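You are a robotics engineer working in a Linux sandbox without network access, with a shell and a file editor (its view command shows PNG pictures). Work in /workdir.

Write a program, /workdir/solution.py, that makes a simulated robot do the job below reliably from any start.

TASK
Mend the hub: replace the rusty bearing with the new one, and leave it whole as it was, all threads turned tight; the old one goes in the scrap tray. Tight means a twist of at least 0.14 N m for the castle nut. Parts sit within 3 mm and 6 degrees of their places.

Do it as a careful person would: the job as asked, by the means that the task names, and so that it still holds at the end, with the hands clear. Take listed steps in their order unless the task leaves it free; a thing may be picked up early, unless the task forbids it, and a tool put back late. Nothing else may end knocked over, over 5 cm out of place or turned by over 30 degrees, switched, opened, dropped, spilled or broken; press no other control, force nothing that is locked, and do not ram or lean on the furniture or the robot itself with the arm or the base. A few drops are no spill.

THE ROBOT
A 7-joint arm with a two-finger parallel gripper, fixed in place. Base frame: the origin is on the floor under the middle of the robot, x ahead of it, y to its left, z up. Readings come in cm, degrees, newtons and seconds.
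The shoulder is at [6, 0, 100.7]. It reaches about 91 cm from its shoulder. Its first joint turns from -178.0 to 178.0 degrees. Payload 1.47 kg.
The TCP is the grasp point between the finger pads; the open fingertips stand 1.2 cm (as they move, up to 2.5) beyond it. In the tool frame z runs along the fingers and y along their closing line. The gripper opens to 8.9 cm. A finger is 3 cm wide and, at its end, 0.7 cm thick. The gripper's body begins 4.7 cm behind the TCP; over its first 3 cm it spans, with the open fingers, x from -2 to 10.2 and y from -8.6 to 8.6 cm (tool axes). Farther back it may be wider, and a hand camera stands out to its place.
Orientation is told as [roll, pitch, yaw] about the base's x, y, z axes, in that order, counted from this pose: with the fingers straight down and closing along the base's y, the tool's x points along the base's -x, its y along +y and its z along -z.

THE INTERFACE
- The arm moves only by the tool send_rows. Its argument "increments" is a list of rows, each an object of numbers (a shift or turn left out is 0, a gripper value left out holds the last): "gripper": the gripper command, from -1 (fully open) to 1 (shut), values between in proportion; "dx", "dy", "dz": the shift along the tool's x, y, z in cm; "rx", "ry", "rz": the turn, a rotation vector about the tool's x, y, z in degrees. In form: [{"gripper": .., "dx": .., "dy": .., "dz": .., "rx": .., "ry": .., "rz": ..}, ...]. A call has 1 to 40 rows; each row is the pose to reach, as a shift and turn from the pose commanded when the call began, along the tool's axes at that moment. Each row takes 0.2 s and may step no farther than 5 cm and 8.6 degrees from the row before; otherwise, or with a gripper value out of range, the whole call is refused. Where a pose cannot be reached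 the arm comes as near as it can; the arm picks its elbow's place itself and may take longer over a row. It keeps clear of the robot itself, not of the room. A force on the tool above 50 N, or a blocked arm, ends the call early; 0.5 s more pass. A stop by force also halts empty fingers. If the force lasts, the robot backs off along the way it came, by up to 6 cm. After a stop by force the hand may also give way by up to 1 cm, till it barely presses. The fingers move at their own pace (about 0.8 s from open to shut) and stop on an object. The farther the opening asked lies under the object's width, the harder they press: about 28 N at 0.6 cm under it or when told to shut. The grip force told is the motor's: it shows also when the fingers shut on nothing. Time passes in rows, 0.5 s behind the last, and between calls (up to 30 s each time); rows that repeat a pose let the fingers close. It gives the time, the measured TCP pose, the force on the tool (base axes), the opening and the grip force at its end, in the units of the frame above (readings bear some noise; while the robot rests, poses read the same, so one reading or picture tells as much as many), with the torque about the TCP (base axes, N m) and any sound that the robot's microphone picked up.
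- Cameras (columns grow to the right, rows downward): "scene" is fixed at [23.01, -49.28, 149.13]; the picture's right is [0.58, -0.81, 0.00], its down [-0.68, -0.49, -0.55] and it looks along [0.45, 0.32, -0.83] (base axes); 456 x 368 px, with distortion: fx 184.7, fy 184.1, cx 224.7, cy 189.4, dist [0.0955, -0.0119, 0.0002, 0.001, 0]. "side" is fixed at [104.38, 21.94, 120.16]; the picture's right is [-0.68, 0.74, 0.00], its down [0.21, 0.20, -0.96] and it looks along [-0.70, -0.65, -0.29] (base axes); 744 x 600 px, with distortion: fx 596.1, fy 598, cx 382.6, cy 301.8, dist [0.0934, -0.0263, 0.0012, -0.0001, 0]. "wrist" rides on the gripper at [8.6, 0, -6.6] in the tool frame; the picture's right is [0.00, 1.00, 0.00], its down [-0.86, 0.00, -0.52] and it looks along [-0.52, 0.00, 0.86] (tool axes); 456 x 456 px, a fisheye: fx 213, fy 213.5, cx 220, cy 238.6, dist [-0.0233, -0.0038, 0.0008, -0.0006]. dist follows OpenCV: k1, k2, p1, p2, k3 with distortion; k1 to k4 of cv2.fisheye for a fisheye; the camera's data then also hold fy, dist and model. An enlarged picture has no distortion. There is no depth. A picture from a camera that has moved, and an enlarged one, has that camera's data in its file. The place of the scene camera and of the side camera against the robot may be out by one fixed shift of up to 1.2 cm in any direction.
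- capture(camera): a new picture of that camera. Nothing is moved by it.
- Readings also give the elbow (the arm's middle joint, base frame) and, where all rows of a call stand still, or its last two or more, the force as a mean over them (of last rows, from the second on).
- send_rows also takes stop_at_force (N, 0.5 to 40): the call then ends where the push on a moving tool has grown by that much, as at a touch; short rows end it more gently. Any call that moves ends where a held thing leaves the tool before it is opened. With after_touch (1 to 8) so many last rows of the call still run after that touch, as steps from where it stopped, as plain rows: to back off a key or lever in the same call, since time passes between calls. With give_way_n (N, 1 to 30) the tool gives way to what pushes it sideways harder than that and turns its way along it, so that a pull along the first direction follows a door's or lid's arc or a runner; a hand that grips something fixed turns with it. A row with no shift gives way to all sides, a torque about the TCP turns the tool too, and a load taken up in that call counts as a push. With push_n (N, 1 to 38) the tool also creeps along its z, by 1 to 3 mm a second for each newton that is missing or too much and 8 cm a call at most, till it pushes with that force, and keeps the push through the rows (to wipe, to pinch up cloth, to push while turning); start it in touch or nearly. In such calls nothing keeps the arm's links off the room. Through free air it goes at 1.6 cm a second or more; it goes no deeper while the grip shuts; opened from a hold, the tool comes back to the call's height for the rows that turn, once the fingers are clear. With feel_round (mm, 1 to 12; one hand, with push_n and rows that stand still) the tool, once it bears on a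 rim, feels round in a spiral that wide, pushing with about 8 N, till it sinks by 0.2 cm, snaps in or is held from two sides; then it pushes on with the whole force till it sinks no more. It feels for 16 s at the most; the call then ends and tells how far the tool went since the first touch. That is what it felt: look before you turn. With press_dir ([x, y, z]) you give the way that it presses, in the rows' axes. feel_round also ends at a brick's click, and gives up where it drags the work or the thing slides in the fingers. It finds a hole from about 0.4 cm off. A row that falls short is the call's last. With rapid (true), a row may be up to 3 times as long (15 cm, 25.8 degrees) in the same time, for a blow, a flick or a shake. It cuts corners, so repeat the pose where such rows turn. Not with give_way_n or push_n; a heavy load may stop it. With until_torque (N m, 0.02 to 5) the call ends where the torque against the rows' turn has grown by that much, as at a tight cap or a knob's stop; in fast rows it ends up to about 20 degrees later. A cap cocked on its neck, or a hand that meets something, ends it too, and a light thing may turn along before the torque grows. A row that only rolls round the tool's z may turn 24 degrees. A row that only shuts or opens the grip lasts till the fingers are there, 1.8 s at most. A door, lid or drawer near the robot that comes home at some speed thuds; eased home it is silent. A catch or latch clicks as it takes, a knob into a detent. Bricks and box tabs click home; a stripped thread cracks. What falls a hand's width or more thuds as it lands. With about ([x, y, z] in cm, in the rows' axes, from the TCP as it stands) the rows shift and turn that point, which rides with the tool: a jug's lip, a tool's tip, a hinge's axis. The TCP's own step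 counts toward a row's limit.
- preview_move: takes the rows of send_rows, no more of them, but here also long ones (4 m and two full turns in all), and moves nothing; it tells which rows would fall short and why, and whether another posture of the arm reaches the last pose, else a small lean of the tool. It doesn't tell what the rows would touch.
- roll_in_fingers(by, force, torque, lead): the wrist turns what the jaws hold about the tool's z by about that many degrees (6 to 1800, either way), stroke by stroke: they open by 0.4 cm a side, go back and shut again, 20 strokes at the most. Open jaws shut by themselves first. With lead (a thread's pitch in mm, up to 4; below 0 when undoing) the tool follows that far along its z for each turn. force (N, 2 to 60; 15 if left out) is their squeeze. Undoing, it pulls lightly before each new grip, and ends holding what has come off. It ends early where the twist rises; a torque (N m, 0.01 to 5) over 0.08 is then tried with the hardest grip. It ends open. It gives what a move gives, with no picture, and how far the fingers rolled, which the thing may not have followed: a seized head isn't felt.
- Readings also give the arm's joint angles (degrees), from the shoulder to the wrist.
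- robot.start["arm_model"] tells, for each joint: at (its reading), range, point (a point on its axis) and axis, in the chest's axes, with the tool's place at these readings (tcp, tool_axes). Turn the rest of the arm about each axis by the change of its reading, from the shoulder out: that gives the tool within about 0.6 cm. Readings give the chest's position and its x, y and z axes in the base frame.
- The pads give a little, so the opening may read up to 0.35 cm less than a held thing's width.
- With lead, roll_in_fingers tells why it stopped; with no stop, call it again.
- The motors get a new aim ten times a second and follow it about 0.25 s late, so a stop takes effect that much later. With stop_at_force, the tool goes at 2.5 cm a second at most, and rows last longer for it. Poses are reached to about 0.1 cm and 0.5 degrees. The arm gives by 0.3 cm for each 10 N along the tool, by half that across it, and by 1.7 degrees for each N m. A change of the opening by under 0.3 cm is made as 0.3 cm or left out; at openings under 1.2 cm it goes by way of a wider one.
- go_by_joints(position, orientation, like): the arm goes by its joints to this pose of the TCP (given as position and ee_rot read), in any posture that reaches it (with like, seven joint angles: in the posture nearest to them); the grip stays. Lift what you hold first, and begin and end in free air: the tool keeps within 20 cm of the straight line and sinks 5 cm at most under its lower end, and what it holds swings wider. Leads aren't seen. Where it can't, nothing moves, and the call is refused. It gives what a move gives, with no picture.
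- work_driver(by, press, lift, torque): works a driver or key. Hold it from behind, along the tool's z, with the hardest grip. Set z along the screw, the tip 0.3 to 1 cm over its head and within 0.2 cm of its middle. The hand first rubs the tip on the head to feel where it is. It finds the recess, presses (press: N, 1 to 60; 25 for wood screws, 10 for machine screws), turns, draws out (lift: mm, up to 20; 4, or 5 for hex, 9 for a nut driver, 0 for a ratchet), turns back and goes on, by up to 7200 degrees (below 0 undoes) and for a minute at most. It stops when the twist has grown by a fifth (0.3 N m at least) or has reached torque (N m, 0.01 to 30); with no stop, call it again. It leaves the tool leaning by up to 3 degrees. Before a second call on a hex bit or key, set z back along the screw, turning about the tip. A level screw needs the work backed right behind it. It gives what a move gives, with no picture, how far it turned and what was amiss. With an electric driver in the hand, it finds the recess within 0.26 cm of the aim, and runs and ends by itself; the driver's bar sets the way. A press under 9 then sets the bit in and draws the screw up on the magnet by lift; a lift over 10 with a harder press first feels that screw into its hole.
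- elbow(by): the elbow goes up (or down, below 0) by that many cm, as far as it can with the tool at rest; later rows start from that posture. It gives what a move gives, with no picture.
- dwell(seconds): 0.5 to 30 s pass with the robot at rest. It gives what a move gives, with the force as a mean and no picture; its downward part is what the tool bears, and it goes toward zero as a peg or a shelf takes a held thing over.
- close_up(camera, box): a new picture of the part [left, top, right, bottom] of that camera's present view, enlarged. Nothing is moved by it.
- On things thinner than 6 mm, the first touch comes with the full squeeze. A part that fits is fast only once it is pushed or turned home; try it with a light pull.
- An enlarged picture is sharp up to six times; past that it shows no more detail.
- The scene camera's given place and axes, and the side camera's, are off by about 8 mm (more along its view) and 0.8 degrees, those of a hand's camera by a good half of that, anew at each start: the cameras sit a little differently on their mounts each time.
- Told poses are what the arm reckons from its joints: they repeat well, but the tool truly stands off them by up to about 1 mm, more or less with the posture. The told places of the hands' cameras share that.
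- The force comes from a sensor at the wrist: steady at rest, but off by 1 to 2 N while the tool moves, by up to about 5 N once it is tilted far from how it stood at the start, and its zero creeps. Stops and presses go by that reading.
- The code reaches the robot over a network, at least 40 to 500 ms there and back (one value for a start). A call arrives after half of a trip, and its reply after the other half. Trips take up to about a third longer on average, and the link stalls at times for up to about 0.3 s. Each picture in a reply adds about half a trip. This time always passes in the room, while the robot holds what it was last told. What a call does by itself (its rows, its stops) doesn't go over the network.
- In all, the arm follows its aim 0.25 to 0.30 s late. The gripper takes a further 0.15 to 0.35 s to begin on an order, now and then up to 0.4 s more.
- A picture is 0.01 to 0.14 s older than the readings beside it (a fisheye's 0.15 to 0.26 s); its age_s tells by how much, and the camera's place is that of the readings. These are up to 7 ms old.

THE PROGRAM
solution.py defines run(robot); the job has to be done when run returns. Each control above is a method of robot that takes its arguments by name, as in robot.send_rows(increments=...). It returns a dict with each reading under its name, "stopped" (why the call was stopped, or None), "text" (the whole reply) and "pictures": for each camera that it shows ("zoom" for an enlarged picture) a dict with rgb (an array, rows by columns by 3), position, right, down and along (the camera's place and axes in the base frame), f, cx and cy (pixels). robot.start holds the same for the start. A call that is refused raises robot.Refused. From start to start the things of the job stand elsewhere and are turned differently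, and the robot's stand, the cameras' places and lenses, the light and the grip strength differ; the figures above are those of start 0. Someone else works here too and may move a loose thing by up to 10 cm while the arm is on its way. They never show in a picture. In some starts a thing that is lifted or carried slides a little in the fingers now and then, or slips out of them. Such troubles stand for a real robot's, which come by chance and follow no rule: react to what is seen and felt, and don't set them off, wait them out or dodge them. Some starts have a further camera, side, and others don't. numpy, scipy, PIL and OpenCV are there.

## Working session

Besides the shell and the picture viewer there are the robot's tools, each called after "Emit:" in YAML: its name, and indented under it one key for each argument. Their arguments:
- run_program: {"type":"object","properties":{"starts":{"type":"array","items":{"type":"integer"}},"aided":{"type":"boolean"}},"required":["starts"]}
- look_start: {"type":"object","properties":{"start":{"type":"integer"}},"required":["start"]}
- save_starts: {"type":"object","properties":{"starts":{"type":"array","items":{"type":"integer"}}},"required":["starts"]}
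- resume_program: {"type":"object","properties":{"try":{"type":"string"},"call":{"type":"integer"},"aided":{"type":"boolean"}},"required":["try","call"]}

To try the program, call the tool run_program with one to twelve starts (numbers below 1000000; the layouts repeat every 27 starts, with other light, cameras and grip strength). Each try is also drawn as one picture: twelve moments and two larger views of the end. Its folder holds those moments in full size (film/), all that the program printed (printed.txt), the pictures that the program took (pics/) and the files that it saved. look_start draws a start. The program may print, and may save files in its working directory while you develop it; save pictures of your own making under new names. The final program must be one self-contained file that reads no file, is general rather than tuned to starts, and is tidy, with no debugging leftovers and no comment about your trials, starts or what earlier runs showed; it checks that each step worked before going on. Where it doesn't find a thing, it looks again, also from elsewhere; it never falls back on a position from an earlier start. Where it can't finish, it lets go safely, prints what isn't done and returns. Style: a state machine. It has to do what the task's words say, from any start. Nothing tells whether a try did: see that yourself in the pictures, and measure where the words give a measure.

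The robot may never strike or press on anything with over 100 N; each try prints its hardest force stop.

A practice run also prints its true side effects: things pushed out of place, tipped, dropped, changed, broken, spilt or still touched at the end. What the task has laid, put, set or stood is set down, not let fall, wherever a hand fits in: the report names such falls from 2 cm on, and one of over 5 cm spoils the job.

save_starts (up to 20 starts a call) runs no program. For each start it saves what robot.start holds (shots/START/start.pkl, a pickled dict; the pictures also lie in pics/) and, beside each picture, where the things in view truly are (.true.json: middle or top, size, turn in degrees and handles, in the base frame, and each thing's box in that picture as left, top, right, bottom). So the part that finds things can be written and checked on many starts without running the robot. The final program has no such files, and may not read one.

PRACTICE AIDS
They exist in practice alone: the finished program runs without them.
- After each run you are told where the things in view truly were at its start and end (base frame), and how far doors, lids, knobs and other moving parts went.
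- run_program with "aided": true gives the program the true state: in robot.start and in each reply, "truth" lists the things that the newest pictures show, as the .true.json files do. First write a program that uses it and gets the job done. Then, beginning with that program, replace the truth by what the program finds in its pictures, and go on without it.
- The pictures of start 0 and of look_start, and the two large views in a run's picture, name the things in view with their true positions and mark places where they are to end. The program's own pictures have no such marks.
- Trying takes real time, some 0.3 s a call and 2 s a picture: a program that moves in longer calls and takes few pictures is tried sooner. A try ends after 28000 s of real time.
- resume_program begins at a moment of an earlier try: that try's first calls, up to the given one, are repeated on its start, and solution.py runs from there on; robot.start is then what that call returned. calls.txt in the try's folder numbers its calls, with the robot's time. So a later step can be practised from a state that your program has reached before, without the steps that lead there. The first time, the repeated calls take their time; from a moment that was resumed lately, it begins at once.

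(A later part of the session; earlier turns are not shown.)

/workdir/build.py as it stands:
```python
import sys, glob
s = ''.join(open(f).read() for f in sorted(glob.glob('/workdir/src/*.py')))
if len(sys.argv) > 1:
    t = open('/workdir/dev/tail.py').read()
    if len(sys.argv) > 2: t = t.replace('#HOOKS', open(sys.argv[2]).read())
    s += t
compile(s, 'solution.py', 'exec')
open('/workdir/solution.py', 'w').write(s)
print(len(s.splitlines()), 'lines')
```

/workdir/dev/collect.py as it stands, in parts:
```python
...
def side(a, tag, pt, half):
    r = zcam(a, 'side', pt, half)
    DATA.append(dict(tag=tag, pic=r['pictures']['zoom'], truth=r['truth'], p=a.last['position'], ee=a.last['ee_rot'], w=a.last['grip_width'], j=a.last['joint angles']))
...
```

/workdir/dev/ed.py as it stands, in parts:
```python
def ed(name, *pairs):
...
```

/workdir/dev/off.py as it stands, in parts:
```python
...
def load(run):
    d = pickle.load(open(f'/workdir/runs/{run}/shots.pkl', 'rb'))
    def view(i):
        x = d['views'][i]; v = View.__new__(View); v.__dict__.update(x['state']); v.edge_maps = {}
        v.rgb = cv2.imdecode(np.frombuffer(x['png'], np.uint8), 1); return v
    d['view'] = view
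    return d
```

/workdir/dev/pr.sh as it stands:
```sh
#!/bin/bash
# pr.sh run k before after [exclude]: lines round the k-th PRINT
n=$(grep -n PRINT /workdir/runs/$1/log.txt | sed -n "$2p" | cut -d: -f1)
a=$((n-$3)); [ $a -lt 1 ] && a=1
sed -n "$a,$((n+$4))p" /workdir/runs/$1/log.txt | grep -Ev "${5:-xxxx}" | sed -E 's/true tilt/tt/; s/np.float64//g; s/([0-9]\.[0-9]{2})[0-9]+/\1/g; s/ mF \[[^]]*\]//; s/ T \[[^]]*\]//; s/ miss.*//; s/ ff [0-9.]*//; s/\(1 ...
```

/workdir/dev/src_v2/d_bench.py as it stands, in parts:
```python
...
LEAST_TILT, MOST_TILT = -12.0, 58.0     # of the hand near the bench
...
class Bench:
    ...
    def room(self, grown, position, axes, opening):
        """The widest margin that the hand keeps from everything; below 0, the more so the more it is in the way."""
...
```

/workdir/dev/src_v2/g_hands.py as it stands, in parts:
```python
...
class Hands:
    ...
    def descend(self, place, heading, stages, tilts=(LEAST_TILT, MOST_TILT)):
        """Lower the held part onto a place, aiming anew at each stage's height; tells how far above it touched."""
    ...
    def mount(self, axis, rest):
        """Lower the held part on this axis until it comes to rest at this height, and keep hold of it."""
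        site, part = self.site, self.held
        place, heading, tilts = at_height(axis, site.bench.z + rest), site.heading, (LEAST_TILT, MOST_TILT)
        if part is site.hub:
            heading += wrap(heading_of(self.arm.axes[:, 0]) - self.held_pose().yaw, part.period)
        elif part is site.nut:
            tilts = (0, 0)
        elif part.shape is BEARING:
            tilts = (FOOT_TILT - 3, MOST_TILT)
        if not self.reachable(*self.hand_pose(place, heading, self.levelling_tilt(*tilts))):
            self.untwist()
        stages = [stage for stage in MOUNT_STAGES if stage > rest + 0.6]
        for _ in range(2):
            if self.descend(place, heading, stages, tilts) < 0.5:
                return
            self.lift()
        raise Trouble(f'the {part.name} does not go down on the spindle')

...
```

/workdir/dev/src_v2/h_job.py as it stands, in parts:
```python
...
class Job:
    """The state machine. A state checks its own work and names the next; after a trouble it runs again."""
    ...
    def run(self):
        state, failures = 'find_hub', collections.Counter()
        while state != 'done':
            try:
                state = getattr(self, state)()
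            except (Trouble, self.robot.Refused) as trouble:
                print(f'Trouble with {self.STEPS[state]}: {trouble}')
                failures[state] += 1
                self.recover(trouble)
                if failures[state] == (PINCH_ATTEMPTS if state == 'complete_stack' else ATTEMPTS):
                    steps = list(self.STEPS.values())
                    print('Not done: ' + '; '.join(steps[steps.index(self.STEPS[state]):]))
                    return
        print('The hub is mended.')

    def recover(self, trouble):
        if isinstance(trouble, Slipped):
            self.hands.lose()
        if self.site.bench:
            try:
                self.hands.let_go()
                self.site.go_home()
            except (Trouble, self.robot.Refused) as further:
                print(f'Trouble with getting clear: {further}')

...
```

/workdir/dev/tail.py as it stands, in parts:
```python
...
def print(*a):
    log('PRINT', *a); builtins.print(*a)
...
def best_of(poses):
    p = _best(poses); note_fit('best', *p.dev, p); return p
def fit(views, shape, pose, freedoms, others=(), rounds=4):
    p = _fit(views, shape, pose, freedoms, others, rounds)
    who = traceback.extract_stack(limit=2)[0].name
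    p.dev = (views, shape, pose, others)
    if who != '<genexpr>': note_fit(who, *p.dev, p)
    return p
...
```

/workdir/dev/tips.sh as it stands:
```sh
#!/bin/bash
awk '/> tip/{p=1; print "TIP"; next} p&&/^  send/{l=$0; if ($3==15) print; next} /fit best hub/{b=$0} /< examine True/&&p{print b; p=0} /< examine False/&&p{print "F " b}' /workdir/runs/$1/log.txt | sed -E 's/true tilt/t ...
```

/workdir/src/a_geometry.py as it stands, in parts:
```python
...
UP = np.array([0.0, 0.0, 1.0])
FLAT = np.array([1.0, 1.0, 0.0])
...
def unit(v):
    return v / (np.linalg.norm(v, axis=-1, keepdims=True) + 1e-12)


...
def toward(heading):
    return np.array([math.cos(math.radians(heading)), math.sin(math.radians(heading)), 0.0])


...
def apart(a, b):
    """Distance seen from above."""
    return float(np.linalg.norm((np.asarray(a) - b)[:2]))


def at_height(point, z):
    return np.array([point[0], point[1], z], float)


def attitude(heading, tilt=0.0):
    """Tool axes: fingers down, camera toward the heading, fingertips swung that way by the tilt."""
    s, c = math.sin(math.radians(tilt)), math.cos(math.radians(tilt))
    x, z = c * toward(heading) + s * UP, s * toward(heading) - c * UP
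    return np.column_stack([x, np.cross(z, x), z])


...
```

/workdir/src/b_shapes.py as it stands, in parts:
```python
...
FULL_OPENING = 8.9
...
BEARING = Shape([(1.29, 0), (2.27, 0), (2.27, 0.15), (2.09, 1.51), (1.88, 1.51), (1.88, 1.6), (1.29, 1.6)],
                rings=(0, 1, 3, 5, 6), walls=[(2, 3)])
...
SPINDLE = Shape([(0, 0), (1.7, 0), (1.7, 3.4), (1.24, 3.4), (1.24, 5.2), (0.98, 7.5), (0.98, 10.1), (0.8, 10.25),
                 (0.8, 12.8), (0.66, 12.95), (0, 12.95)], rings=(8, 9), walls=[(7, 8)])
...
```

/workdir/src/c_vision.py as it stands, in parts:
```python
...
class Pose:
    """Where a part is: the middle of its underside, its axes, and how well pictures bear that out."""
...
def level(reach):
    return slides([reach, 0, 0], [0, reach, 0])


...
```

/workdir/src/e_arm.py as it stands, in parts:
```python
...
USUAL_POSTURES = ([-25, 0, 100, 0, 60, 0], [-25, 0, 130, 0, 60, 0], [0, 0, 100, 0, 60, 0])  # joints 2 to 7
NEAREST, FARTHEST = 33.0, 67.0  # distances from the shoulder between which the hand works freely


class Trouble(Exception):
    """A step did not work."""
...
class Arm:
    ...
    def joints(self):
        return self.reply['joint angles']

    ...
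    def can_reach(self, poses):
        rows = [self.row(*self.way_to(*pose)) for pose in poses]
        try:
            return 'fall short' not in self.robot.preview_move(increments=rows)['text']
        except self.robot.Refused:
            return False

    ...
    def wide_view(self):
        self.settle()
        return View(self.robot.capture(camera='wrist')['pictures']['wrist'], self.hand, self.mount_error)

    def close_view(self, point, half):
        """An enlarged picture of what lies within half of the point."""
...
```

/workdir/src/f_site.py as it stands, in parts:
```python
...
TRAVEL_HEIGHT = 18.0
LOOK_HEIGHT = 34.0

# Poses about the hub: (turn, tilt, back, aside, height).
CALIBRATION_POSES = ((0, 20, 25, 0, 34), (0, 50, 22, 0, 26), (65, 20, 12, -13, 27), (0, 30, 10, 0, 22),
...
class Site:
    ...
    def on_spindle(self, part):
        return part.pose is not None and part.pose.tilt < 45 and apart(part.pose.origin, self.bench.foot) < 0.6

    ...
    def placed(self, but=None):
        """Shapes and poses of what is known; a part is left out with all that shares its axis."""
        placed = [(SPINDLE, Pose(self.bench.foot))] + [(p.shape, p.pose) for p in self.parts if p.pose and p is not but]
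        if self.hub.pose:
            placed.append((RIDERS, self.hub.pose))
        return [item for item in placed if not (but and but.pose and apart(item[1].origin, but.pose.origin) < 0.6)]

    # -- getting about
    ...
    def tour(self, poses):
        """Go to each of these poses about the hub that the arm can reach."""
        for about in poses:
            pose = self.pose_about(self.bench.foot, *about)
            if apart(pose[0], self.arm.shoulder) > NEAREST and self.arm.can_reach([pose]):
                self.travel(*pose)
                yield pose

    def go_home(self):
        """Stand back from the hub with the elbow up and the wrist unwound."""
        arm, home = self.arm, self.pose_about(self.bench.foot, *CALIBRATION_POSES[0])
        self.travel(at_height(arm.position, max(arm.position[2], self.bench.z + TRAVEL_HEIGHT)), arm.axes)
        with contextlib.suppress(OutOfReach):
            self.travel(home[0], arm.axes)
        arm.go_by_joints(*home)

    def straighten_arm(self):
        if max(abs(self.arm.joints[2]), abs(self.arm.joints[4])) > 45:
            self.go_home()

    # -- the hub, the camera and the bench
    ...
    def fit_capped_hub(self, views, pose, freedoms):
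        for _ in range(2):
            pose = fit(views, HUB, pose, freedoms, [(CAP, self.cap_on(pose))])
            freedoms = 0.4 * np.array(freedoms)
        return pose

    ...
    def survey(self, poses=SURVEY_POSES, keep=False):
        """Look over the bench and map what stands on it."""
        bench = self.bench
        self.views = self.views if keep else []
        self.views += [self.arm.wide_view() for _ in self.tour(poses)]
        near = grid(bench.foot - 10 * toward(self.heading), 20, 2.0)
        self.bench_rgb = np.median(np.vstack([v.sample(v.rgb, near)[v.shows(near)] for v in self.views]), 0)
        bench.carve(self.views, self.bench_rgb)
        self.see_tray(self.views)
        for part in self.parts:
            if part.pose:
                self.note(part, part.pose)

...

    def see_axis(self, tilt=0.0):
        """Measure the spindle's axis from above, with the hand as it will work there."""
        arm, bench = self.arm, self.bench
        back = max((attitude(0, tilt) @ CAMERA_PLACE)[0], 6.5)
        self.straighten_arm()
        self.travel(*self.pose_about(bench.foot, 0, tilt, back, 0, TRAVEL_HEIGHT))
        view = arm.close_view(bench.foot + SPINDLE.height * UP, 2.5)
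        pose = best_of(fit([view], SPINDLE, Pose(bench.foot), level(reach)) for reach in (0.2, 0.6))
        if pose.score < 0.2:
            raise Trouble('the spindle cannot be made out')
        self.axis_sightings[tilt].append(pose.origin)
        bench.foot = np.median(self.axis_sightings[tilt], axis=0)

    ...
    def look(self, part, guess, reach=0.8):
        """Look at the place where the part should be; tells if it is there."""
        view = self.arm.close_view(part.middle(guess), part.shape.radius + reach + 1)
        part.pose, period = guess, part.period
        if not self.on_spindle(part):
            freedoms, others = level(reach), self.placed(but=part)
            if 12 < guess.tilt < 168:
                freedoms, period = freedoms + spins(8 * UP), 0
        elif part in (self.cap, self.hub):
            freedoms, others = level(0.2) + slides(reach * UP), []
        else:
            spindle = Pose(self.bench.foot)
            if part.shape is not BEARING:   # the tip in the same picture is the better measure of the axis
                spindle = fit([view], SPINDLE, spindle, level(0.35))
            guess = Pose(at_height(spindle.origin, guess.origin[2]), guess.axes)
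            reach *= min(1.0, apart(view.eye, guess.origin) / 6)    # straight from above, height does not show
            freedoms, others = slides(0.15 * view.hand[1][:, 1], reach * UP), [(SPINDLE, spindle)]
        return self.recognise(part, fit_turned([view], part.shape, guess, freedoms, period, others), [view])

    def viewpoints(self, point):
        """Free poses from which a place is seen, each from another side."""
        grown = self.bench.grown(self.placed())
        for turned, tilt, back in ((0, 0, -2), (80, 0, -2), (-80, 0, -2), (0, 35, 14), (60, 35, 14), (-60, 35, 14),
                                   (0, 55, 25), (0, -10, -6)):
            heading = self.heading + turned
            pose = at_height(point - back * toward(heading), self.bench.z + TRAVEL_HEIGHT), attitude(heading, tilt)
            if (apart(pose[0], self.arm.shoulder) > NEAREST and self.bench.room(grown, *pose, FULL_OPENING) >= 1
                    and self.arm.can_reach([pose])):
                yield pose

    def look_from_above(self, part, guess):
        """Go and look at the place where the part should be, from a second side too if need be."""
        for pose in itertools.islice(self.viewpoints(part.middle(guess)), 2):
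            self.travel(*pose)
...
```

```bash
cd /workdir; for f in runs/0{5,6,7}*/log.txt; do awk -v f=$f '/> mount .* 12.4 /{p=1;d=""} p&&/< descend/{d=substr($3,1,5)} p&&/PRINT/{p=0} p&&/^  roll/{s=$0; sub(/.*fingers rolled/,"",s); print d, substr(s,1,60), substr(f,6,14); p=0}' $f; done | sort -n > /tmp/nut.txt; wc -l /tmp/nut.txt; cut -d' ' -f1 /tmp/nut.txt | tr '\n' ' '; echo; grep -v "360.0" /tmp/nut.txt; sed -n '/> mount .* 12.4 /,/roll/p' runs/075_start16/log.txt | grep send | sed -E 's/ mF \[[^]]*\]//; s/ T \[[^]]*\]//;  s/ ff [0-9.]*//; s/ +/ /g' | cut -c1-170
```

```text
19 /tmp/nut.txt
-0.29 -0.25 -0.24 -0.23 -0.22 -0.20 -0.11 -0.11 -0.10 -0.09 -0.09 -0.08 -0.07 -0.05 -0.05 -0.05 -0.02 0.168 0.388 
0.388 : 160.0 strokes: 2 stopped: the grip shut on nothing  075_start16/lo
 send 30 t: 951.1 p [59.3,-37.43,90.06] r [0.4,0.2,135.3] F [0.8,-1.3,-1.5] w 2.41 j [-17.9,42.4,-26.5,71.2,18.2,70.3,0.4] miss [-0.05 0.11 0.04]
 send 5 t: 952.9 p [62.42,-40.99,91.53] r [0.4,0.2,135.2] F [0.6,-1.1,-1.1] w 2.41 j [-26.8,57.3,-23.9,41.5,19.7,83.8,2.4] miss [-0.07 0.07 0.01]
 send 7 3.0 t: 955.0 p [62.42,-41.01,90.69] r [0.4,0.2,135.2] F [0.9,-0.6,-1.4] w 2.41 j [-26.3,57.0,-24.0,43.4,19.7,82.2,2.1] miss [-0.07 0.05 0.02]
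 send 2 t: 957.9 p [62.41,-41.02,90.7] r [0.4,0.2,135.2] F [0.8,-0.8,-1.5] w 2.41 j [-26.3,57.0,-24.0,43.4,19.7,82.3,2.1] miss [-0.04 0.08 -0.01]
 send 4 t: 959.5 p [62.43,-41.18,90.75] r [-0.3,-0.1,135.2] F [0.9,-0.5,-1.8] w 2.41 j [-27.3,57.8,-23.5,41.6,20.1,83.3,2.0] miss [-0.02 -0.08 0.04]
 send 4 t: 961.0 p [62.48,-41.03,90.73] r [0.2,-0.2,135.2] F [0.7,-0.7,-1.3] w 2.41 j [-27.1,58.3,-23.6,40.8,19.9,83.9,2.4] miss [0.03 0.07 0.02]
 send 4 t: 962.6 p [62.39,-41.16,90.68] r [-0.1,0.4,134.7] F [0.7,-1.0,-1.2] w 2.41 j [-26.5,56.8,-23.8,43.9,20.0,81.8,2.3] miss [-0.06 -0.06 -0.03]
 send 15 3.0 t: 965.1 p [62.43,-41.17,89.77] r [-0.1,0.3,134.7] F [-0.4,-0.2,-0.9] w 2.41 j [-26.3,56.9,-23.7,45.2,20.0,80.5,2.2] stopped in row 9: TOUCH 
 send 16 t: 1382.4 p [62.39,-41.21,91.59] r [-0.3,0.0,135.3] F [0.5,0.0,-1.1] w 2.41 j [-29.6,57.3,-18.0,40.0,15.4,84.2,3.6] miss [-0.05 -0.09 0.01]
 send 7 3.0 t: 1384.5 p [62.39,-41.13,90.73] r [-0.3,0.0,135.3] F [0.3,0.0,-1.0] w 2.41 j [-29.1,56.8,-18.1,42.5,15.4,82.3,3.4] miss [-0.05 -0.01 -0. ]
 send 2 t: 1387.5 p [62.39,-41.14,90.78] r [-0.3,0.0,135.3] F [0.3,-0.5,-1.1] w 2.41 j [-29.1,56.8,-18.1,42.5,15.4,82.3,3.4] miss [-0.08 -0.05 0.09]
 send 4 t: 1389.0 p [62.54,-41.11,90.65] r [0.2,-0.1,135.3] F [0.0,-0.3,-1.2] w 2.41 j [-29.1,57.7,-18.1,40.9,15.2,83.1,3.8] miss [ 0.07 -0.02 -0.04]
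 send 4 t: 1390.5 p [62.45,-41.09,90.71] r [-0.3,0.1,135.3] F [0.1,-0.2,-0.8] w 2.41 j [-29.0,56.7,-18.1,42.8,15.4,82.1,3.4] miss [-0.02 0. 0.02]
 send 15 3.0 t: 1393.6 p [62.35,-41.12,89.29] r [-0.2,0.0,135.3] F [0.2,-0.8,-0.6] w 2.41 j [-28.5,56.2,-18.1,46.0,15.4,79.5,3.1] stopped in row 11: TOUCH 
```

```bash
cd /workdir; for s in 149 3 16 114 20; do echo "== $s"; grep -A3 "> see_axis" runs/075_start$s/log.txt | grep -v "send\|go_" | tr '\n' ' ' | sed 's/> see_axis/\n/g' | sed -E 's/ t [0-9.]+//; s/fit best spindle//; s/moved.*//; s/ +/ /g' | tr '\n' ';' | cut -c1-600; echo; grep "fit look spindle" runs/075_start$s/log.txt | sed -E 's/fit look spindle//; s/moved.*//; s/ +/ /g'| head -5 | tr '\n' ';'; echo; grep "< descend" runs/075_start$s/log.txt | cut -c11-16 | tr '\n' ' '; echo; done
```

```text
== 149
 ; 0.0 s 0.571 [ 69.27 -26.58 73.89] ; 0.0 s 0.575 [ 69.28 -26.57 73.89] ; 52.0 s 0.464 [ 69.58 -27.02 73.89] ; 52.0 s 0.456 [ 69.45 -27.09 73.89] 

 s 0.424 [ 69.19 -26.5 73.89] ; s 0.430 [ 69.24 -26.53 73.89] ;
 0.041  0.036  -0.04  -0.02  0.020 
== 3
 ; 0.0 s 0.562 [ 58.57 -44.67 74.07] ; 0.0 s 0.626 [ 58.53 -44.68 74.07] ; 52.0 s 0.454 [ 58.6 -44.69 74.07] ; 52.0 s 0.460 [ 58.6 -44.74 74.07] ; 0.0 s 0.595 [ 58.55 -44.67 74.07] ; s 0.619 [ 58.53 -44.69 74.07] ; 0.0 s 0.595 [ 58.54 -44.68 74.07] ; s 0.538 [ 58.57 -44.68 74.07] 

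 s 0.462 [ 58.72 -44.61 74.07] ; s 0.304 [ 58.65 -44.7 74.07] ; s 0.599 [ 58.74 -44.59 74.07] ; s 0.589 [ 58.74 -44.6 74.07] ; s 0.204 [ 58.71 -44.63 74.07] ;
 -0.09  -0.11  -0.15  -0.23  -0.20  -0.24  0.168  -0.10 
== 16
 ; 0.0 s 0.518 [ 62.3 -40.96 74.13] ; 0.0 s 0.596 [ 62.32 -40.97 74.13] ; 52.0 s 0.440 [ 62.33 -40.98 74.13] ; 52.0 s 0.444 [ 62.32 -40.99 74.13] ; 52.0 s 0.439 [ 62.28 -40.99 74.13] ; 0.0 s 0.480 [ 62.3 -40.97 74.13] ; s 0.571 [ 62.31 -40.97 74.13] ; -- ; s 0.565 [ 62.28 -40.98 74.13] ; s 0.573 [ 62.29 -40.97 74.13] ; s 0.575 [ 62.29 -40.98 74.13] ; s 0.594 [ 62.3 -40.98 74.13] ; s 0.585 [ 62.27 -40.97 74.13] ; s 0.596 [ 62.31 -40.99 74.13] ; s 0.588 [ 62.32 -40.97 74.13] ; 0.0 s 0.511 [ 62.27 -40.97 74.13] ; s 0.528 [ 62.29 -40.98 74.13] 

 s 0.455 [ 62.37 -41.01 74.13] ; s 0.337 [ 62.31 -41.06 74.13] ; s 0.590 [ 62.38 -41. 74.13] ; s 0.596 [ 62.37 -41. 74.13] ; s 0.602 [ 62.35 -41.01 74.13] ;
 -0.13  -0.24  -0.14  -0.08  -0.07  -0.15  0.388  -0.29  -0.23  0.012 
== 114
 ; 0.0 s 0.489 [63.02 29.83 74. ] ; 0.0 s 0.502 [63.01 29.84 74. ] ; 52.0 s 0.385 [63.13 29.8 74. ] ; 52.0 s 0.400 [63.15 29.82 74. ] ; 0.0 s 0.367 [63.05 29.82 74. ] ; s 0.462 [63.02 29.83 74. ] ; 0.0 s 0.445 [63.01 29.85 74. ] ; s 0.477 [63.03 29.82 74. ] 

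 s 0.373 [63.03 29.81 74. ] ; s 0.365 [63.03 29.82 74. ] ; s 0.517 [63.06 29.77 74. ] ; s 0.519 [63.06 29.77 74. ] ; s 0.208 [63.07 29.78 74. ] ;
 -0.04  -0.15  -0.10  -0.11  -0.12  -0.12  -0.09  0.061 
== 20
 ; 0.0 s 0.586 [62.86 20.01 73.86] ; 0.0 s 0.643 [62.86 20. 73.86] ; 52.0 s 0.421 [62.7 20.08 73.86] ; 52.0 s 0.415 [62.7 20.07 73.86] ; 52.0 s 0.462 [62.9 19.99 73.86] ; 52.0 -- ; 0.0 s 0.531 [62.86 20.02 73.86] ; s 0.653 [62.84 20.01 73.86] ; 0.0 s 0.529 [62.87 20.03 73.86] ; s 0.596 [62.87 19.99 73.86] 

 s 0.432 [62.84 20.04 73.86] ; s 0.403 [62.87 20.04 73.86] ; s 0.580 [62.91 20.04 73.86] ; s 0.573 [62.92 20.04 73.86] ; s 0.224 [62.87 20.04 73.86] ;
 -0.21  -0.22  0.013  -0.17  -0.10  -0.03  -0.05  0.073 
```

```bash
cd /workdir; cat dev/ed.py; cat > /tmp/e.py <<'E'
from ed import ed
ed('e_',
"""NEAREST, FARTHEST = 33.0, 67.0  # distances from the shoulder between which the hand works freely
""",
"""NEAREST, FARTHEST = 33.0, 67.0  # distances from the shoulder between which the hand works freely
HAND_LENGTH = 22.0              # from the wrist to the TCP
""")
ed('f_',
"""LOOK_HEIGHT = 34.0
""",
"""LOOK_HEIGHT = 34.0
ON_AXIS = 1.0           # things this near to one another share an axis
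""",
"""apart(part.pose.origin, self.bench.foot) < 0.6""", """apart(part.pose.origin, self.bench.foot) < ON_AXIS""",
"""        return [item for item in placed if not (but and but.pose and apart(item[1].origin, but.pose.origin) < 0.6)]
""",
"""        return [item for item in placed if not (but and but.pose and apart(item[1].origin, but.pose.origin) < ON_AXIS)]
""",
"""        if max(abs(self.arm.joints[2]), abs(self.arm.joints[4])) > 45:
            self.go_home()
""",
"""        \"\"\"Go home if the arm is wound up or stretched out.\"\"\"
        _, _, upper_twist, elbow, lower_twist, _, _ = self.arm.joints
        if max(abs(upper_twist), abs(lower_twist)) > 45 or elbow < 33:
            self.go_home()
""",
"""        self.views = self.views if keep else []
        self.views += [self.arm.wide_view() for _ in self.tour(poses)]
""",
"""        self.straighten_arm()
        self.views = self.views if keep else []
        self.views += [self.arm.wide_view() for _ in self.tour(poses)]
        if not self.views:
            raise Trouble('the bench cannot be looked over')
""",
"""    def see_axis(self, tilt=0.0):
        \"\"\"Measure the spindle's axis from above, with the hand as it will work there.\"\"\"
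        arm, bench = self.arm, self.bench
""",
"""    def see_tip(self):
        \"\"\"The spindle's pose by its tip, as seen from where the hand is.\"\"\"
        foot = self.bench.foot
        view = self.arm.close_view(foot + SPINDLE.height * UP, 2.5)
        return best_of(fit([view], SPINDLE, Pose(foot), level(reach)) for reach in (0.2, 0.6))

    def see_axis(self, tilt=0.0):
        \"\"\"Measure the spindle's axis from above, with the hand as it will work there.\"\"\"
        bench = self.bench
""",
"""        view = arm.close_view(bench.foot + SPINDLE.height * UP, 2.5)
        pose = best_of(fit([view], SPINDLE, Pose(bench.foot), level(reach)) for reach in (0.2, 0.6))
        if pose.score""",
"""        pose = self.see_tip()
        if pose.score""",
"""        else:
            spindle = Pose(self.bench.foot)
            if part.shape is not BEARING:   # the tip in the same picture is the better measure of the axis
                spindle = fit([view], SPINDLE, spindle, level(0.35))
""",
"""        else:   # the tip, seen from the same pose, is the better measure of the axis
            in_view = part.shape is not BEARING
            spindle = fit([view], SPINDLE, Pose(self.bench.foot), level(0.35)) if in_view else self.see_tip()
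""",
"""            heading = self.heading + turned
            pose = at_height(point - back * toward(heading), self.bench.z + TRAVEL_HEIGHT), attitude(heading, tilt)
            if (apart(pose[0], self.arm.shoulder) > NEAREST and self.bench.room(grown, *pose, FULL_OPENING) >= 1
                    and self.arm.can_reach([pose])):
                yield pose
""",
"""            heading = self.heading + turned
            position, axes = point - back * toward(heading), attitude(heading, tilt)
            wrist = FLAT * (position - HAND_LENGTH * axes[:, 2] - shoulder)
            stretch = max(np.linalg.norm(wrist) - FARTHEST - 2, 0)
            pose = at_height(position - stretch * unit(wrist), self.bench.z + TRAVEL_HEIGHT), axes
            if (stretch < 5 and apart(pose[0], shoulder) > NEAREST and self.bench.room(grown, *pose, FULL_OPENING) >= 1
                    and self.arm.can_reach([pose])):
                yield pose
""",
"""        \"\"\"Free poses from which a place is seen, each from another side.\"\"\"
        grown = self.bench.grown(self.placed())
""",
"""        \"\"\"Free poses from which a place is seen, each from another side and none with the arm stretched out.\"\"\"
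        grown, shoulder = self.bench.grown(self.placed()), self.arm.shoulder
""")
ed('g_',
"""        place, heading, tilts = at_height(axis, site.bench.z + rest), site.heading, (LEAST_TILT, MOST_TILT)
""",
"""        place, heading = at_height(axis, site.bench.z + rest), site.heading
        tilts, gaps = (LEAST_TILT, MOST_TILT), (0.5, 0.5)
""",
"""        elif part is site.nut:
            tilts = (0, 0)
""",
"""        elif part is site.nut:  # it stands only a little higher on the spindle's tip than on the thread
            tilts, gaps = (0, 0), (0.2, 0.2, 0.3, 0.5)
""",
"""        for _ in range(2):
            if self.descend(place, heading, stages, tilts) < 0.5:
""",
"""        for gap in gaps:
            if self.descend(place, heading, stages, tilts) < gap:
""")
ed('h_',
"""            except (Trouble, self.robot.Refused) as trouble:
""",
"""            except Exception as trouble:    # whatever went wrong, the hand has to get clear
""",
"""            except (Trouble, self.robot.Refused) as further:
""",
"""            except Exception as further:
""")
E
cd dev; PYTHONPATH=. python /tmp/e.py; cd ..; python - <<'E'
s=open('dev/tail.py').read()
if 'UNEXPECTED' not in s:
    s=s.replace("#HOOKS\n","""_recover = Job.recover
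def recover(self, trouble):
    if not isinstance(trouble, (Trouble, self.robot.Refused)): print('UNEXPECTED', traceback.format_exc()[-700:])
    _recover(self, trouble)
Job.recover = recover
#HOOKS
""")
open('dev/tail.py','w').write(s)
E
python build.py dev; awk 'length>120' src/*.py; python - <<'E'
import pickle,glob,numpy as np
f=sorted(glob.glob('/workdir/shots/*/start.pkl'))[0]
m=pickle.load(open(f,'rb'))['arm_model']
print(np.round(m['point'],1), m['tcp'], m['range'], m['at'])
print([round(float(np.linalg.norm(np.subtract(p,m['tcp']))),1) for p in m['point']])
E
```

```text
def ed(name, *pairs):
    import glob
    p = name if name.startswith('/') else glob.glob(f'/workdir/src/{name}*')[0]
    s = open(p).read()
    for a, b in zip(pairs[::2], pairs[1::2]):
        if isinstance(a, tuple):
            i = s.index(a[0]); j = s.index(a[1], i) if a[1] else len(s); s = s[:i] + b + s[j:]
        else:
            assert s.count(a) == 1, (s.count(a), a)
            s = s.replace(a, b)
    open(p, 'w').write(s)
2050 lines
[[  6.    0.    0. ]
 [  6.    0.    0. ]
 [  0.3 -21.   19.7]
 [  4.5 -19.5  22.5]
 [ 33.1  -1.5  32. ]
 [ 33.1  -1.5  32. ]
 [ 39.    3.3  22.4]] [38.99, 3.33, 7.37] [[-175.0, 175.0], [-116.0, 118.0], [-175.0, 175.0], [-3.0, 181.0], [-175.0, 175.0], [-95.0, 178.0], [-175.0, 175.0]] [74.8, -47.86, -43.88, 122.75, -31.03, 94.91, -141.04]
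[34.0, 34.0, 47.3, 44.0, 25.8, 25.8, 15.0]
```

```bash
cd /workdir; sed -i 's/^HAND_LENGTH = 22.0 /HAND_LENGTH = 24.0 /' src/e_arm.py; python build.py dev
```

```text
2050 lines
```

Emit:
run_program:
  starts: [149,20,16,151,152,153,154,155]

```text
start 149: the program ran to its end; ended at 1169 s after 506 calls; force stops 0; side effects: none; picture: runs/076_start149/film.png
truly, at the start (base frame, cm): new bearing middle [56.6, -21.2, 74.8], turned 90.0 degrees; flanged hub body middle [69.3, -26.9, 80.6], turned -135.0 degrees; dust cap middle [69.3, -26.9, 85.5], turned -135.0 degrees; scrap top [47.7, -42.9, 74.4], turned -140.0 degrees; finned cylinder middle [43.8, -15.6, 77.3], turned -45.0 degrees
truly, at the end (base frame, cm): new bearing middle [69.3, -26.9, 78.2], turned 180.0 degrees; flanged hub body middle [69.4, -26.9, 80.6], turned -135.0 degrees; dust cap middle [69.4, -26.9, 85.5], turned -133.0 degrees; rusty bearing middle [47.7, -42.6, 75.2], turned -129.0 degrees; scrap top [47.7, -42.9, 74.4], turned -140.0 degrees; finned cylinder middle [43.8, -15.6, 77.3], turned -45.0 degrees; copper head gasket middle [70.7, 5.7, 74.1], turned -125.0 degrees
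Trouble with taking the dust cap off: the part slipped out of the fingers
The hub is mended.

start 20: the program ran to its end; ended at 1134 s after 474 calls; force stops 0; side effects: none; picture: runs/076_start20/film.png
truly, at the start (base frame, cm): new bearing middle [47.6, -2.3, 74.8], turned 4.0 degrees; flanged hub body middle [63.0, 20.0, 80.6], turned -90.0 degrees; dust cap middle [63.0, 20.0, 85.5], turned -90.0 degrees; scrap top [60.9, 2.3, 74.4], turned 101.0 degrees; finned cylinder middle [37.0, 10.0, 77.3], turned 0.0 degrees; scrap tray middle [60.9, 2.3, 75.5], turned 101.0 degrees
truly, at the end (base frame, cm): new bearing middle [63.0, 20.0, 78.2], turned -26.0 degrees; flanged hub body middle [62.9, 20.0, 80.6], turned -91.0 degrees; dust cap middle [62.9, 20.0, 85.5], turned -90.0 degrees; rusty bearing middle [61.2, 2.1, 75.2], turned -88.0 degrees; scrap top [60.9, 2.3, 74.4], turned 101.0 degrees; finned cylinder middle [37.0, 10.0, 77.3], turned 0.0 degrees; copper head gasket middle [41.0, 44.0, 74.1], turned -80.0 degrees; scrap tray middle [60.9, 2.3, 75.5], turned 101.0 degrees
The hub is mended.

start 16: the program ran to its end; ended at 1483 s after 666 calls; force stops 0; side effects: none; picture: runs/076_start16/film.png
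truly, at the start (base frame, cm): new bearing middle [50.1, -47.4, 74.8], turned 62.0 degrees; flanged hub body middle [62.2, -41.0, 80.6], turned -135.0 degrees; dust cap middle [62.2, -41.0, 85.5], turned -135.0 degrees; scrap top [31.0, -52.5, 74.4], turned 135.0 degrees
truly, at the end (base frame, cm): new bearing middle [62.3, -41.0, 78.2], turned 120.0 degrees; flanged hub body middle [62.3, -41.0, 80.6], turned -137.0 degrees; dust cap middle [62.3, -41.0, 85.5], turned -142.0 degrees; rusty bearing middle [31.2, -52.6, 75.2], turned -45.0 degrees; scrap top [31.0, -52.5, 74.4], turned 135.0 degrees; finned cylinder middle [36.8, -29.7, 77.3], turned -45.0 degrees; copper head gasket middle [63.7, -8.4, 74.1], turned -125.0 degrees
Trouble with unscrewing the castle nut: the part slipped out of the fingers
Trouble with putting the castle nut back: the part slipped out of the fingers
Trouble with putting the castle nut back: the fingers did not close on the castle nut
The hub is mended.

start 151: the program ran to its end; ended at 1203 s after 497 calls; force stops 0; side effects: none; picture: runs/076_start151/film.png
truly, at the start (base frame, cm): new bearing middle [50.1, -47.4, 74.8], turned 62.0 degrees; flanged hub body middle [62.2, -41.0, 80.6], turned -135.0 degrees; dust cap middle [62.2, -41.0, 85.5], turned -135.0 degrees; scrap top [31.0, -52.5, 74.4], turned 135.0 degrees; finned cylinder middle [36.8, -29.7, 77.3], turned -45.0 degrees; scrap tray middle [31.0, -52.5, 75.5], turned 135.0 degrees
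truly, at the end (base frame, cm): new bearing middle [62.3, -41.0, 78.2], turned 122.0 degrees; flanged hub body middle [62.3, -41.0, 80.6], turned -135.0 degrees; dust cap middle [62.3, -41.0, 85.5], turned -136.0 degrees; rusty bearing middle [31.2, -52.5, 75.2], turned -136.0 degrees; scrap top [31.0, -52.5, 74.4], turned 135.0 degrees; finned cylinder middle [36.8, -29.7, 77.3], turned -45.0 degrees; copper head gasket middle [63.7, -8.4, 74.1], turned -125.0 degrees
The hub is mended.

start 152: the program ran to its end; ended at 1188 s after 570 calls; force stops 0; side effects: none; picture: runs/076_start152/film.png
truly, at the start (base frame, cm): new bearing middle [45.9, -41.7, 74.8], turned 106.0 degrees; flanged hub body middle [65.8, -30.4, 80.6], turned -135.0 degrees; dust cap middle [65.8, -30.4, 85.5], turned -135.0 degrees; scrap top [58.8, -47.3, 74.4], turned -127.0 degrees; finned cylinder middle [40.3, -19.1, 77.3], turned -45.0 degrees; copper head gasket middle [67.2, 2.2, 74.1], turned -125.0 degrees
truly, at the end (base frame, cm): new bearing middle [65.8, -30.4, 78.2], turned 106.0 degrees; flanged hub body middle [65.8, -30.3, 80.6], turned -136.0 degrees; dust cap middle [65.8, -30.3, 85.5], turned -45.0 degrees; rusty bearing middle [58.9, -47.3, 75.2], turned -135.0 degrees; scrap top [58.8, -47.3, 74.4], turned -127.0 degrees; finned cylinder middle [40.3, -19.1, 77.3], turned -45.0 degrees; copper head gasket middle [67.2, 2.2, 74.1], turned -125.0 degrees
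Trouble with pressing the dust cap on: the fingers did not close on the dust cap
The hub is mended.

start 153: the program ran to its end; ended at 1022 s after 488 calls; force stops 0; side effects: none; picture: runs/076_start153/film.png
truly, at the start (base frame, cm): new bearing middle [48.1, -7.6, 74.8], turned -155.0 degrees; flanged hub body middle [63.0, 25.0, 80.6], turned -90.0 degrees; dust cap middle [63.0, 25.0, 85.5], turned -90.0 degrees; scrap top [64.3, 1.1, 74.4], turned -131.0 degrees; copper head gasket middle [41.0, 49.0, 74.1], turned -80.0 degrees; finned cylinder middle [37.0, 15.0, 77.3], turned 0.0 degrees
truly, at the end (base frame, cm): new bearing middle [63.0, 25.0, 78.2], turned -161.0 degrees; flanged hub body middle [63.1, 25.1, 80.6], turned -93.0 degrees; dust cap middle [63.1, 25.1, 85.5], turned -102.0 degrees; rusty bearing middle [64.2, 1.0, 75.2], turned -118.0 degrees; scrap top [64.3, 1.1, 74.4], turned -131.0 degrees; finned cylinder middle [37.0, 15.0, 77.3], turned 0.0 degrees; copper head gasket middle [41.0, 49.0, 74.1], turned -80.0 degrees
The hub is mended.

start 154: the program ran to its end; ended at 1087 s after 491 calls; force stops 0; side effects: none; picture: runs/076_start154/film.png
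truly, at the start (base frame, cm): new bearing middle [52.8, 7.1, 74.8], turned 33.0 degrees; flanged hub body middle [63.0, 20.0, 80.6], turned -90.0 degrees; dust cap middle [63.0, 20.0, 85.5], turned -90.0 degrees; scrap top [64.7, -3.6, 74.4], turned -175.0 degrees; finned cylinder middle [37.0, 10.0, 77.3], turned 0.0 degrees
truly, at the end (base frame, cm): new bearing middle [63.0, 20.0, 78.2], turned -42.0 degrees; flanged hub body middle [63.0, 20.0, 80.6], turned -91.0 degrees; dust cap middle [63.0, 20.0, 85.5], turned -90.0 degrees; rusty bearing middle [64.8, -3.5, 75.2], turned 0.0 degrees; scrap top [64.7, -3.6, 74.4], turned -175.0 degrees; finned cylinder middle [37.0, 10.0, 77.3], turned 0.0 degrees; copper head gasket middle [41.0, 44.0, 74.1], turned -80.0 degrees
The hub is mended.

start 155: the program ran to its end; ended at 1116 s after 483 calls; force stops 0; side effects: none; picture: runs/076_start155/film.png
truly, at the start (base frame, cm): new bearing middle [47.6, -2.3, 74.8], turned 4.0 degrees; flanged hub body middle [63.0, 20.0, 80.6], turned -90.0 degrees; dust cap middle [63.0, 20.0, 85.5], turned -90.0 degrees; scrap top [60.9, 2.3, 74.4], turned 101.0 degrees; finned cylinder middle [37.0, 10.0, 77.3], turned 0.0 degrees
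truly, at the end (base frame, cm): new bearing middle [63.0, 20.0, 78.2], turned -27.0 degrees; flanged hub body middle [63.0, 20.1, 80.6], turned -90.0 degrees; dust cap middle [63.0, 20.1, 85.5], turned -90.0 degrees; rusty bearing middle [61.0, 2.4, 75.2], turned -90.0 degrees; scrap top [60.9, 2.3, 74.4], turned 101.0 degrees; finned cylinder middle [37.0, 10.0, 77.3], turned 0.0 degrees; copper head gasket middle [41.0, 44.0, 74.1], turned -80.0 degrees; scrap tray middle [60.9, 2.3, 75.5], turned 101.0 degrees
The hub is mended.
```

```bash
cd /workdir; bash dev/pr.sh 076_start152 1 14 40 'preview|fit best cap|fit examine' | cut -c1-140; echo; for s in 149 20 16 151 152 153 154 155; do echo -n "$s: "; grep "< descend" runs/076_start$s/log.txt | cut -c11-16 | tr '\n' ' '; grep -c UNEXP runs/076_start$s/log.txt;  awk '/STATE seat_new/{p=1} /STATE put_hub_on/{p=0} p&&/fit fit_turned brg/{s=$0} END{print s}' runs/076_start$s/log.txt; done
```

```text
 > straddle dust cap 0.0 t 991.6
 > choose_way dust cap 0.0 t 991.6
 < choose_way Way(heading=(-45.00), tilt=0.0, spare=1.6)
 send 4 t: 994.4 p [52.22,-28.37,92.08] r [-0.2,0.0,134.7] F [-0.2,0.6,-0.4] w 7.04 
 send 17 7 t: 998.5 p [52.25,-28.38,84.33] r [-0.2,0.0,134.8] F [-0.3,0.6,-0.3] w 7.04 
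 fit fit_turned cap s 0.42 [ 52.23 -28.42 74.06] moved [-0.03 -0. 0. ] tilt 0 yaw 0 #91
 send 2 t: 1001.1 p [52.25,-28.38,84.34] r [-0.2,0.0,134.7] F [-0.3,0.5,-0.3] w 7.04 
 send 4 t: 1002.6 p [52.19,-28.45,84.33] r [0.3,0.1,135.2] F [-0.3,0.5,-0.3] w 7.04 
 send 14 4 t: 1006.1 p [52.18,-28.39,78.34] r [0.3,0.0,135.2] F [-0.3,0.4,-0.4] w 7.04 
 send 8 3 t: 1008.4 p [52.19,-28.39,77.37] r [0.3,0.1,135.2] F [-0.4,0.5,-0.2] w 7.04 
 send 4 t: 1009.9 p [52.27,-28.47,77.3] r [-0.2,0.0,135.2] F [-0.4,0.3,-0.3] w 7.04 
 send 4 t: 1011.4 p [52.18,-28.42,77.3] r [-0.2,0.0,134.7] F [-0.3,0.3,-0.4] w 7.04 
 send 4 t: 1012.9 p [52.26,-28.46,77.4] r [0.3,0.0,135.3] F [-0.2,0.3,-0.4] w 7.04 
 send 3 t: 1014.8 p [52.26,-28.47,77.41] r [0.3,0.0,135.2] F [-0.2,0.2,-0.4] w 4.64 
PRINT Trouble with pressing the dust cap on: the fingers did not close on the dust cap
STATE recover the fingers did not close on the dust cap t 1014.8
 > let_go t 1014.8
 send 3 t: 1016.3 p [52.26,-28.47,77.41] r [0.3,0.0,135.3] F [-0.2,0.3,-0.3] w 5.85 
 send 13 t: 1019.7 p [52.24,-28.41,92.14] r [0.3,0.0,135.3] F [-0.3,0.3,-0.5] w 5.85 
 > go_home t 1019.7
 send 2 t: 1020.8 p [52.25,-28.41,92.14] r [0.3,0.0,135.3] F [-0.2,0.2,-0.4] w 5.85 
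 send 9 t: 1023.3 p [48.11,-12.68,108.14] r [0.3,0.0,135.3] F [-0.2,0.1,-0.4] w 5.85 
 go_b 0 t: 1024.8 p [48.01,-12.75,108.01] r [-0.2,19.7,134.8] F [0.0,0.3,-0.2] w 5.85 
STATE press_cap_on t 1024.8
 > see_axis t 1024.8
 send 9 t: 1027.2 p [59.6,-24.35,92.16] r [0.2,0.2,135.2] F [-0.2,0.1,-0.4] w 5.85 
 fit best spindle s 0.58 [ 65.67 -30.4 74.06] moved [-0.01 0. 0. ] tilt 0 yaw 0 #92
 foot [ 65.68 -30.4 74.06] heading -45.00 mount [ 0.61 -0.27 -0.16 0.18 -0.33 0.37]
 fit best hub s 0.55 [ 65.65 -30.31 77.39] moved [-0.03 0.09 -0.07] tilt 0 yaw -45 #93
 > pick dust cap 0.0 t 1028.5
 > straddle dust cap 0.0 t 1028.5
 > choose_way dust cap 0.0 t 1028.5
 < choose_way Way(heading=(284.99), tilt=0.0, spare=1.6)
 send 7 t: 1032.0 p [52.29,-28.5,92.17] r [0.1,0.3,105.2] F [-0.1,0.1,-0.4] w 7.04 
 send 17 7 t: 1036.1 p [52.23,-28.56,84.43] r [0.2,0.3,105.2] F [-0.4,0.2,-0.3] w 7.04 
 fit fit_turned cap s 0.02 [ 52.51 -28.85 74.06] moved [ 0.28 -0.43 0. ] tilt 0 yaw 0 #94
 > search dust cap t 1037.4
 > examine dust cap [ 52.22 -28.38 74.06] t 1037.4
 send 6 t: 1039.8 p [52.29,-28.45,92.26] r [0.1,0.3,105.2] F [-0.2,0.1,-0.4] w 7.04 
 send 7 t: 1041.8 p [53.72,-29.86,92.21] r [0.1,0.3,135.0] F [-0.1,0.1,-0.3] w 7.04 
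 send 17 t: 1047.5 p [53.94,-27.31,92.17] r [0.4,-0.1,-145.0] F [-0.1,0.2,-0.3] w 7.04 

149:  -0.02  0.125  -0.02  0.003  0.112  -0.15  -0.14  0.127 0
    fit fit_turned brg s 0.679 [ 69.16 -26.61  77.34] moved [-0.01 -0.01  0.07] tilt 0 yaw 90  #63
20:  -0.19  0.048  -0.07  -0.16  -0.13  -0.10  -0.04  0.113 0
    fit fit_turned brg s 0.635 [62.91 20.07 77.35] moved [-0.    0.01  0.09] tilt 0 yaw -23  #57
16:  -0.17  -0.21  -0.11  -0.08  -0.33  -0.18  -0.26  -0.23  -0.01 0
    fit fit_turned brg s 0.734 [ 62.3  -41.1   77.45] moved [-0.01 -0.01 -0.08] tilt 0 yaw 62  #69
151:  -0.02  -0.10  -0.09  -0.10  -0.12  -0.07  -0.04  0.063 0
    fit fit_turned brg s 0.698 [ 62.21 -40.94  77.32] moved [ 0.03  0.03 -0.08] tilt 0 yaw 64  #57
152:  -0.07  -0.08  -0.08  -0.12  -0.19  -0.11  0.256  0.266  -0.20  0.031 0
    fit fit_turned brg s 0.641 [ 65.77 -30.44  77.5 ] moved [0.01 0.01 0.04] tilt 0 yaw 5  #58
153:  -0.08  -0.21  -0.09  -0.13  -0.03  -0.12  -0.09  0.030 0
    fit fit_turned brg s 0.622 [63.07 24.95 77.41] moved [-0.    0.    0.03] tilt 0 yaw 1  #59
154:  -0.00  -0.07  -0.07  -0.00  -0.13  0.017  -0.03  0.130 0
    fit fit_turned brg s 0.575 [62.96 19.88 77.22] moved [ 0.01 -0.   -0.16] tilt 0 yaw -72  #58
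155:  -0.03  -0.20  -0.10  -0.10  -0.12  -0.08  -0.06  0.083 0
    fit fit_turned brg s 0.616 [63.01 19.99 77.54] moved [ 0.   -0.01  0.11] tilt 0 yaw -32  #57
```

```bash
cd /workdir; sed -n '/STATE start_nut/,/STATE tighten/p' runs/076_start152/log.txt | sed -E 's/ mF \[[^]]*\]//; s/ T \[[^]]*\]//;  s/ ff [0-9.]*//; s/ j \[[^]]*\]//; s/np.float64//g; s/([0-9]\.[0-9]{2})[0-9]+/\1/g; s/ +/ /g' | cut -c1-130 | awk '/check_grasp/{n++; if(n%4!=2) next} {print}' | sed -n '1,5p;22,75p'; grep -n "tighten" -A12 runs/076_start152/log.txt | grep "fit" | head -3
```

```text
STATE start_nut t 709.0
 > see_axis t 709.0
 send 5 t: 711.0 p [59.51,-24.3,92.06] r [0.1,0.0,134.8] F [0.2,-0.3,-0.2] w 6.89 miss [-0.09 0.02 0. ]
 fit best spindle s 0.65 [ 65.68 -30.39 74.06] moved [-0.01 0.01 0. ] tilt 0 yaw 0 #74
 foot [ 65.68 -30.4 74.06] heading -45.00 mount [ 0.61 -0.27 -0.16 0.18 -0.33 0.37]
 fit check_grasp nut s 0.33 [ 42.65 -50.8 78.94] moved [-0.14 0.13 -0.17] tilt 0 yaw -16 #76
 > mount [ 65.68 -30.4 74.06] 12.4 t 738.5
 > descend [ 65.68 -30.4 86.46] -45.00 [1] (0, 0) t 738.5
 send 30 t: 745.7 p [63.53,-32.38,91.58] r [0.0,0.0,135.2] F [-0.1,-0.4,-0.3] w 2.4 miss [-0.16 0.02 0.07]
 send 3 t: 747.0 p [65.77,-30.4,91.58] r [0.0,0.0,135.3] F [0.2,-0.5,-0.5] w 2.4 miss [-0.08 0.09 0.07]
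 send 7 3.0 t: 749.1 p [65.75,-30.42,90.71] r [-0.1,0.0,135.3] F [0.0,-0.3,-0.3] w 2.4 miss [-0.1 0.07 0.05]
 fit check_grasp nut s 0.31 [ 65.58 -30.33 87.78] moved [ 0. -0. 0.] tilt 0 yaw -15 #77
 send 2 t: 751.8 p [65.75,-30.42,90.73] r [-0.1,0.0,135.3] F [0.0,-0.3,-0.2] w 2.4 miss [-0.11 0.07 0.13]
 send 4 t: 753.5 p [65.82,-30.49,90.54] r [-0.1,0.0,134.8] F [0.0,-0.3,-0.2] w 2.4 miss [-0.04 -0. -0.06]
 send 4 t: 755.0 p [65.9,-30.41,90.64] r [-0.1,0.0,135.3] F [-0.1,-0.3,-0.3] w 2.4 miss [0.04 0.08 0.04]
 send 4 t: 756.5 p [65.81,-30.5,90.58] r [0.4,0.0,134.8] F [0.0,-0.1,-0.3] w 2.4 miss [-0.05 -0.01 -0.02]
 send 15 3.0 t: 758.9 p [65.86,-30.46,89.67] r [0.4,0.0,134.8] F [-0.5,0.3,-0.3] w 2.4 stopped in row 9: TOUCH 
 fit check_grasp nut s 0.30 [ 65.67 -30.37 86.7 ] moved [-0.01 0.01 -0.01] tilt 0 yaw -16 #78
 < descend 0.25
 > lift t 760.2
 send 3 t: 761.9 p [65.86,-30.51,91.5] r [0.4,0.0,134.8] F [0.1,-0.3,-0.3] w 2.4 miss [ 0. -0.05 0.02]
 fit check_grasp nut s 0.31 [ 65.68 -30.44 88.53] moved [ 0.01 -0.01 0.01] tilt 0 yaw -16 #79
 > descend [ 65.68 -30.4 86.46] -45.00 [1] (0, 0) t 763.2
 send 3 t: 764.9 p [65.83,-30.57,91.61] r [-0.1,0.0,134.8] F [0.0,-0.1,-0.4] w 2.4 miss [-0.02 -0.07 0.11]
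 send 7 3.0 t: 767.0 p [65.84,-30.53,90.76] r [-0.1,0.0,134.8] F [-0.1,-0.2,-0.3] w 2.4 miss [-0.01 -0.03 0.11]
 fit check_grasp nut s 0.31 [ 65.68 -30.41 87.74] moved [-0.01 0.01 -0.01] tilt 0 yaw -16 #80
 send 2 t: 769.7 p [65.84,-30.53,90.75] r [-0.1,0.0,134.8] F [-0.1,-0.1,-0.2] w 2.4 miss [ 0. -0.02 0.08]
 send 4 t: 771.2 p [65.8,-30.56,90.64] r [-0.1,0.0,135.3] F [0.1,-0.2,-0.4] w 2.4 miss [-0.04 -0.05 -0.03]
 send 4 t: 772.7 p [65.8,-30.55,90.64] r [-0.1,0.0,134.8] F [0.0,-0.1,-0.4] w 2.4 miss [-0.04 -0.04 -0.03]
 send 4 t: 774.1 p [65.88,-30.45,90.7] r [-0.1,0.0,134.8] F [0.0,0.0,-0.3] w 2.4 miss [0.04 0.06 0.03]
 send 15 3.0 t: 776.8 p [65.9,-30.4,89.75] r [0.0,-0.1,135.1] F [-0.5,0.2,0.1] w 2.4 stopped in row 10: TOUCH 
 fit check_grasp nut s 0.27 [ 65.7 -30.34 86.74] moved [ 0. -0. 0.] tilt 0 yaw -15 #81
 < descend 0.26
 > lift t 778.0
 send 3 t: 779.9 p [65.85,-30.44,91.54] r [0.0,0.0,135.0] F [0.0,0.1,-0.3] w 2.4 miss [-0.05 -0.04 0.02]
 fit check_grasp nut s 0.32 [ 65.69 -30.35 88.53] moved [ 0.01 -0.01 0.01] tilt 0 yaw -16 #82
 > descend [ 65.68 -30.4 86.46] -45.00 [1] (0, 0) t 781.1
 send 3 t: 782.9 p [65.86,-30.61,91.47] r [0.0,-0.1,135.0] F [0.1,0.1,-0.4] w 2.4 miss [ 0.01 -0.12 -0.06]
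 send 7 3.0 t: 785.0 p [65.84,-30.57,90.63] r [0.0,-0.1,135.0] F [-0.1,0.0,-0.2] w 2.4 miss [-0.01 -0.08 -0.05]
 fit check_grasp nut s 0.31 [ 65.71 -30.5 87.68] moved [ 0.04 -0.03 0.04] tilt 0 yaw -16 #83
 send 2 t: 787.6 p [65.85,-30.57,90.65] r [0.0,-0.1,135.0] F [-0.1,0.1,-0.3] w 2.4 miss [ 0.01 -0.07 -0.01]
 send 4 t: 789.1 p [65.77,-30.5,90.65] r [0.0,0.0,135.0] F [0.0,0.2,-0.2] w 2.4 miss [-0.07 0. -0.01]
 send 4 t: 790.6 p [65.92,-30.48,90.62] r [0.0,0.0,135.0] F [-0.1,0.1,-0.3] w 2.4 miss [ 0.08 0.02 -0.04]
 send 4 t: 792.1 p [65.86,-30.57,90.71] r [0.0,0.0,135.0] F [-0.1,0.2,-0.3] w 2.4 miss [ 0.02 -0.07 0.05]
 send 15 3.0 t: 795.2 p [65.8,-30.44,89.25] r [-0.1,-0.1,135.0] F [-0.2,0.6,0.1] w 2.4 stopped in row 12: TOUCH 
 fit check_grasp nut s 0.30 [ 65.61 -30.31 86.23] moved [-0.03 0.02 -0.03] tilt 0 yaw -15 #84
 < descend -0.20
 roll 0 t: 825.4 p [65.74,-30.39,89.11] r [0.3,0.3,134.9] F [0.0,0.3,0.2] w 3.72 fingers rolled: 360.0 strokes: 4 
 > release t 825.4
 send 3 t: 826.8 p [65.74,-30.39,89.1] r [0.3,0.3,134.9] F [0.1,0.3,0.2] w 3.72 miss [ 0. 0. -0.01]
 send 4 t: 828.3 p [65.73,-30.39,92.01] r [0.3,0.3,134.9] F [0.0,0.3,-0.1] w 3.72 miss [-0.01 0. -0.05]
STATE tighten_nut t 828.3
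603-    fit look spindle s 0.230 [ 65.74 -30.43  74.06] moved [ 0.06 -0.03  0.  ] tilt 0 yaw 0  #85
604-    fit best nut s 0.378 [ 65.74 -30.43  86.23] moved [-0.   -0.    0.32] tilt 0 yaw -16  #85
608-    fit best spindle s 0.569 [ 65.71 -30.41  74.06] moved [ 0.03 -0.01  0.  ] tilt 0 yaw 0  #86
```

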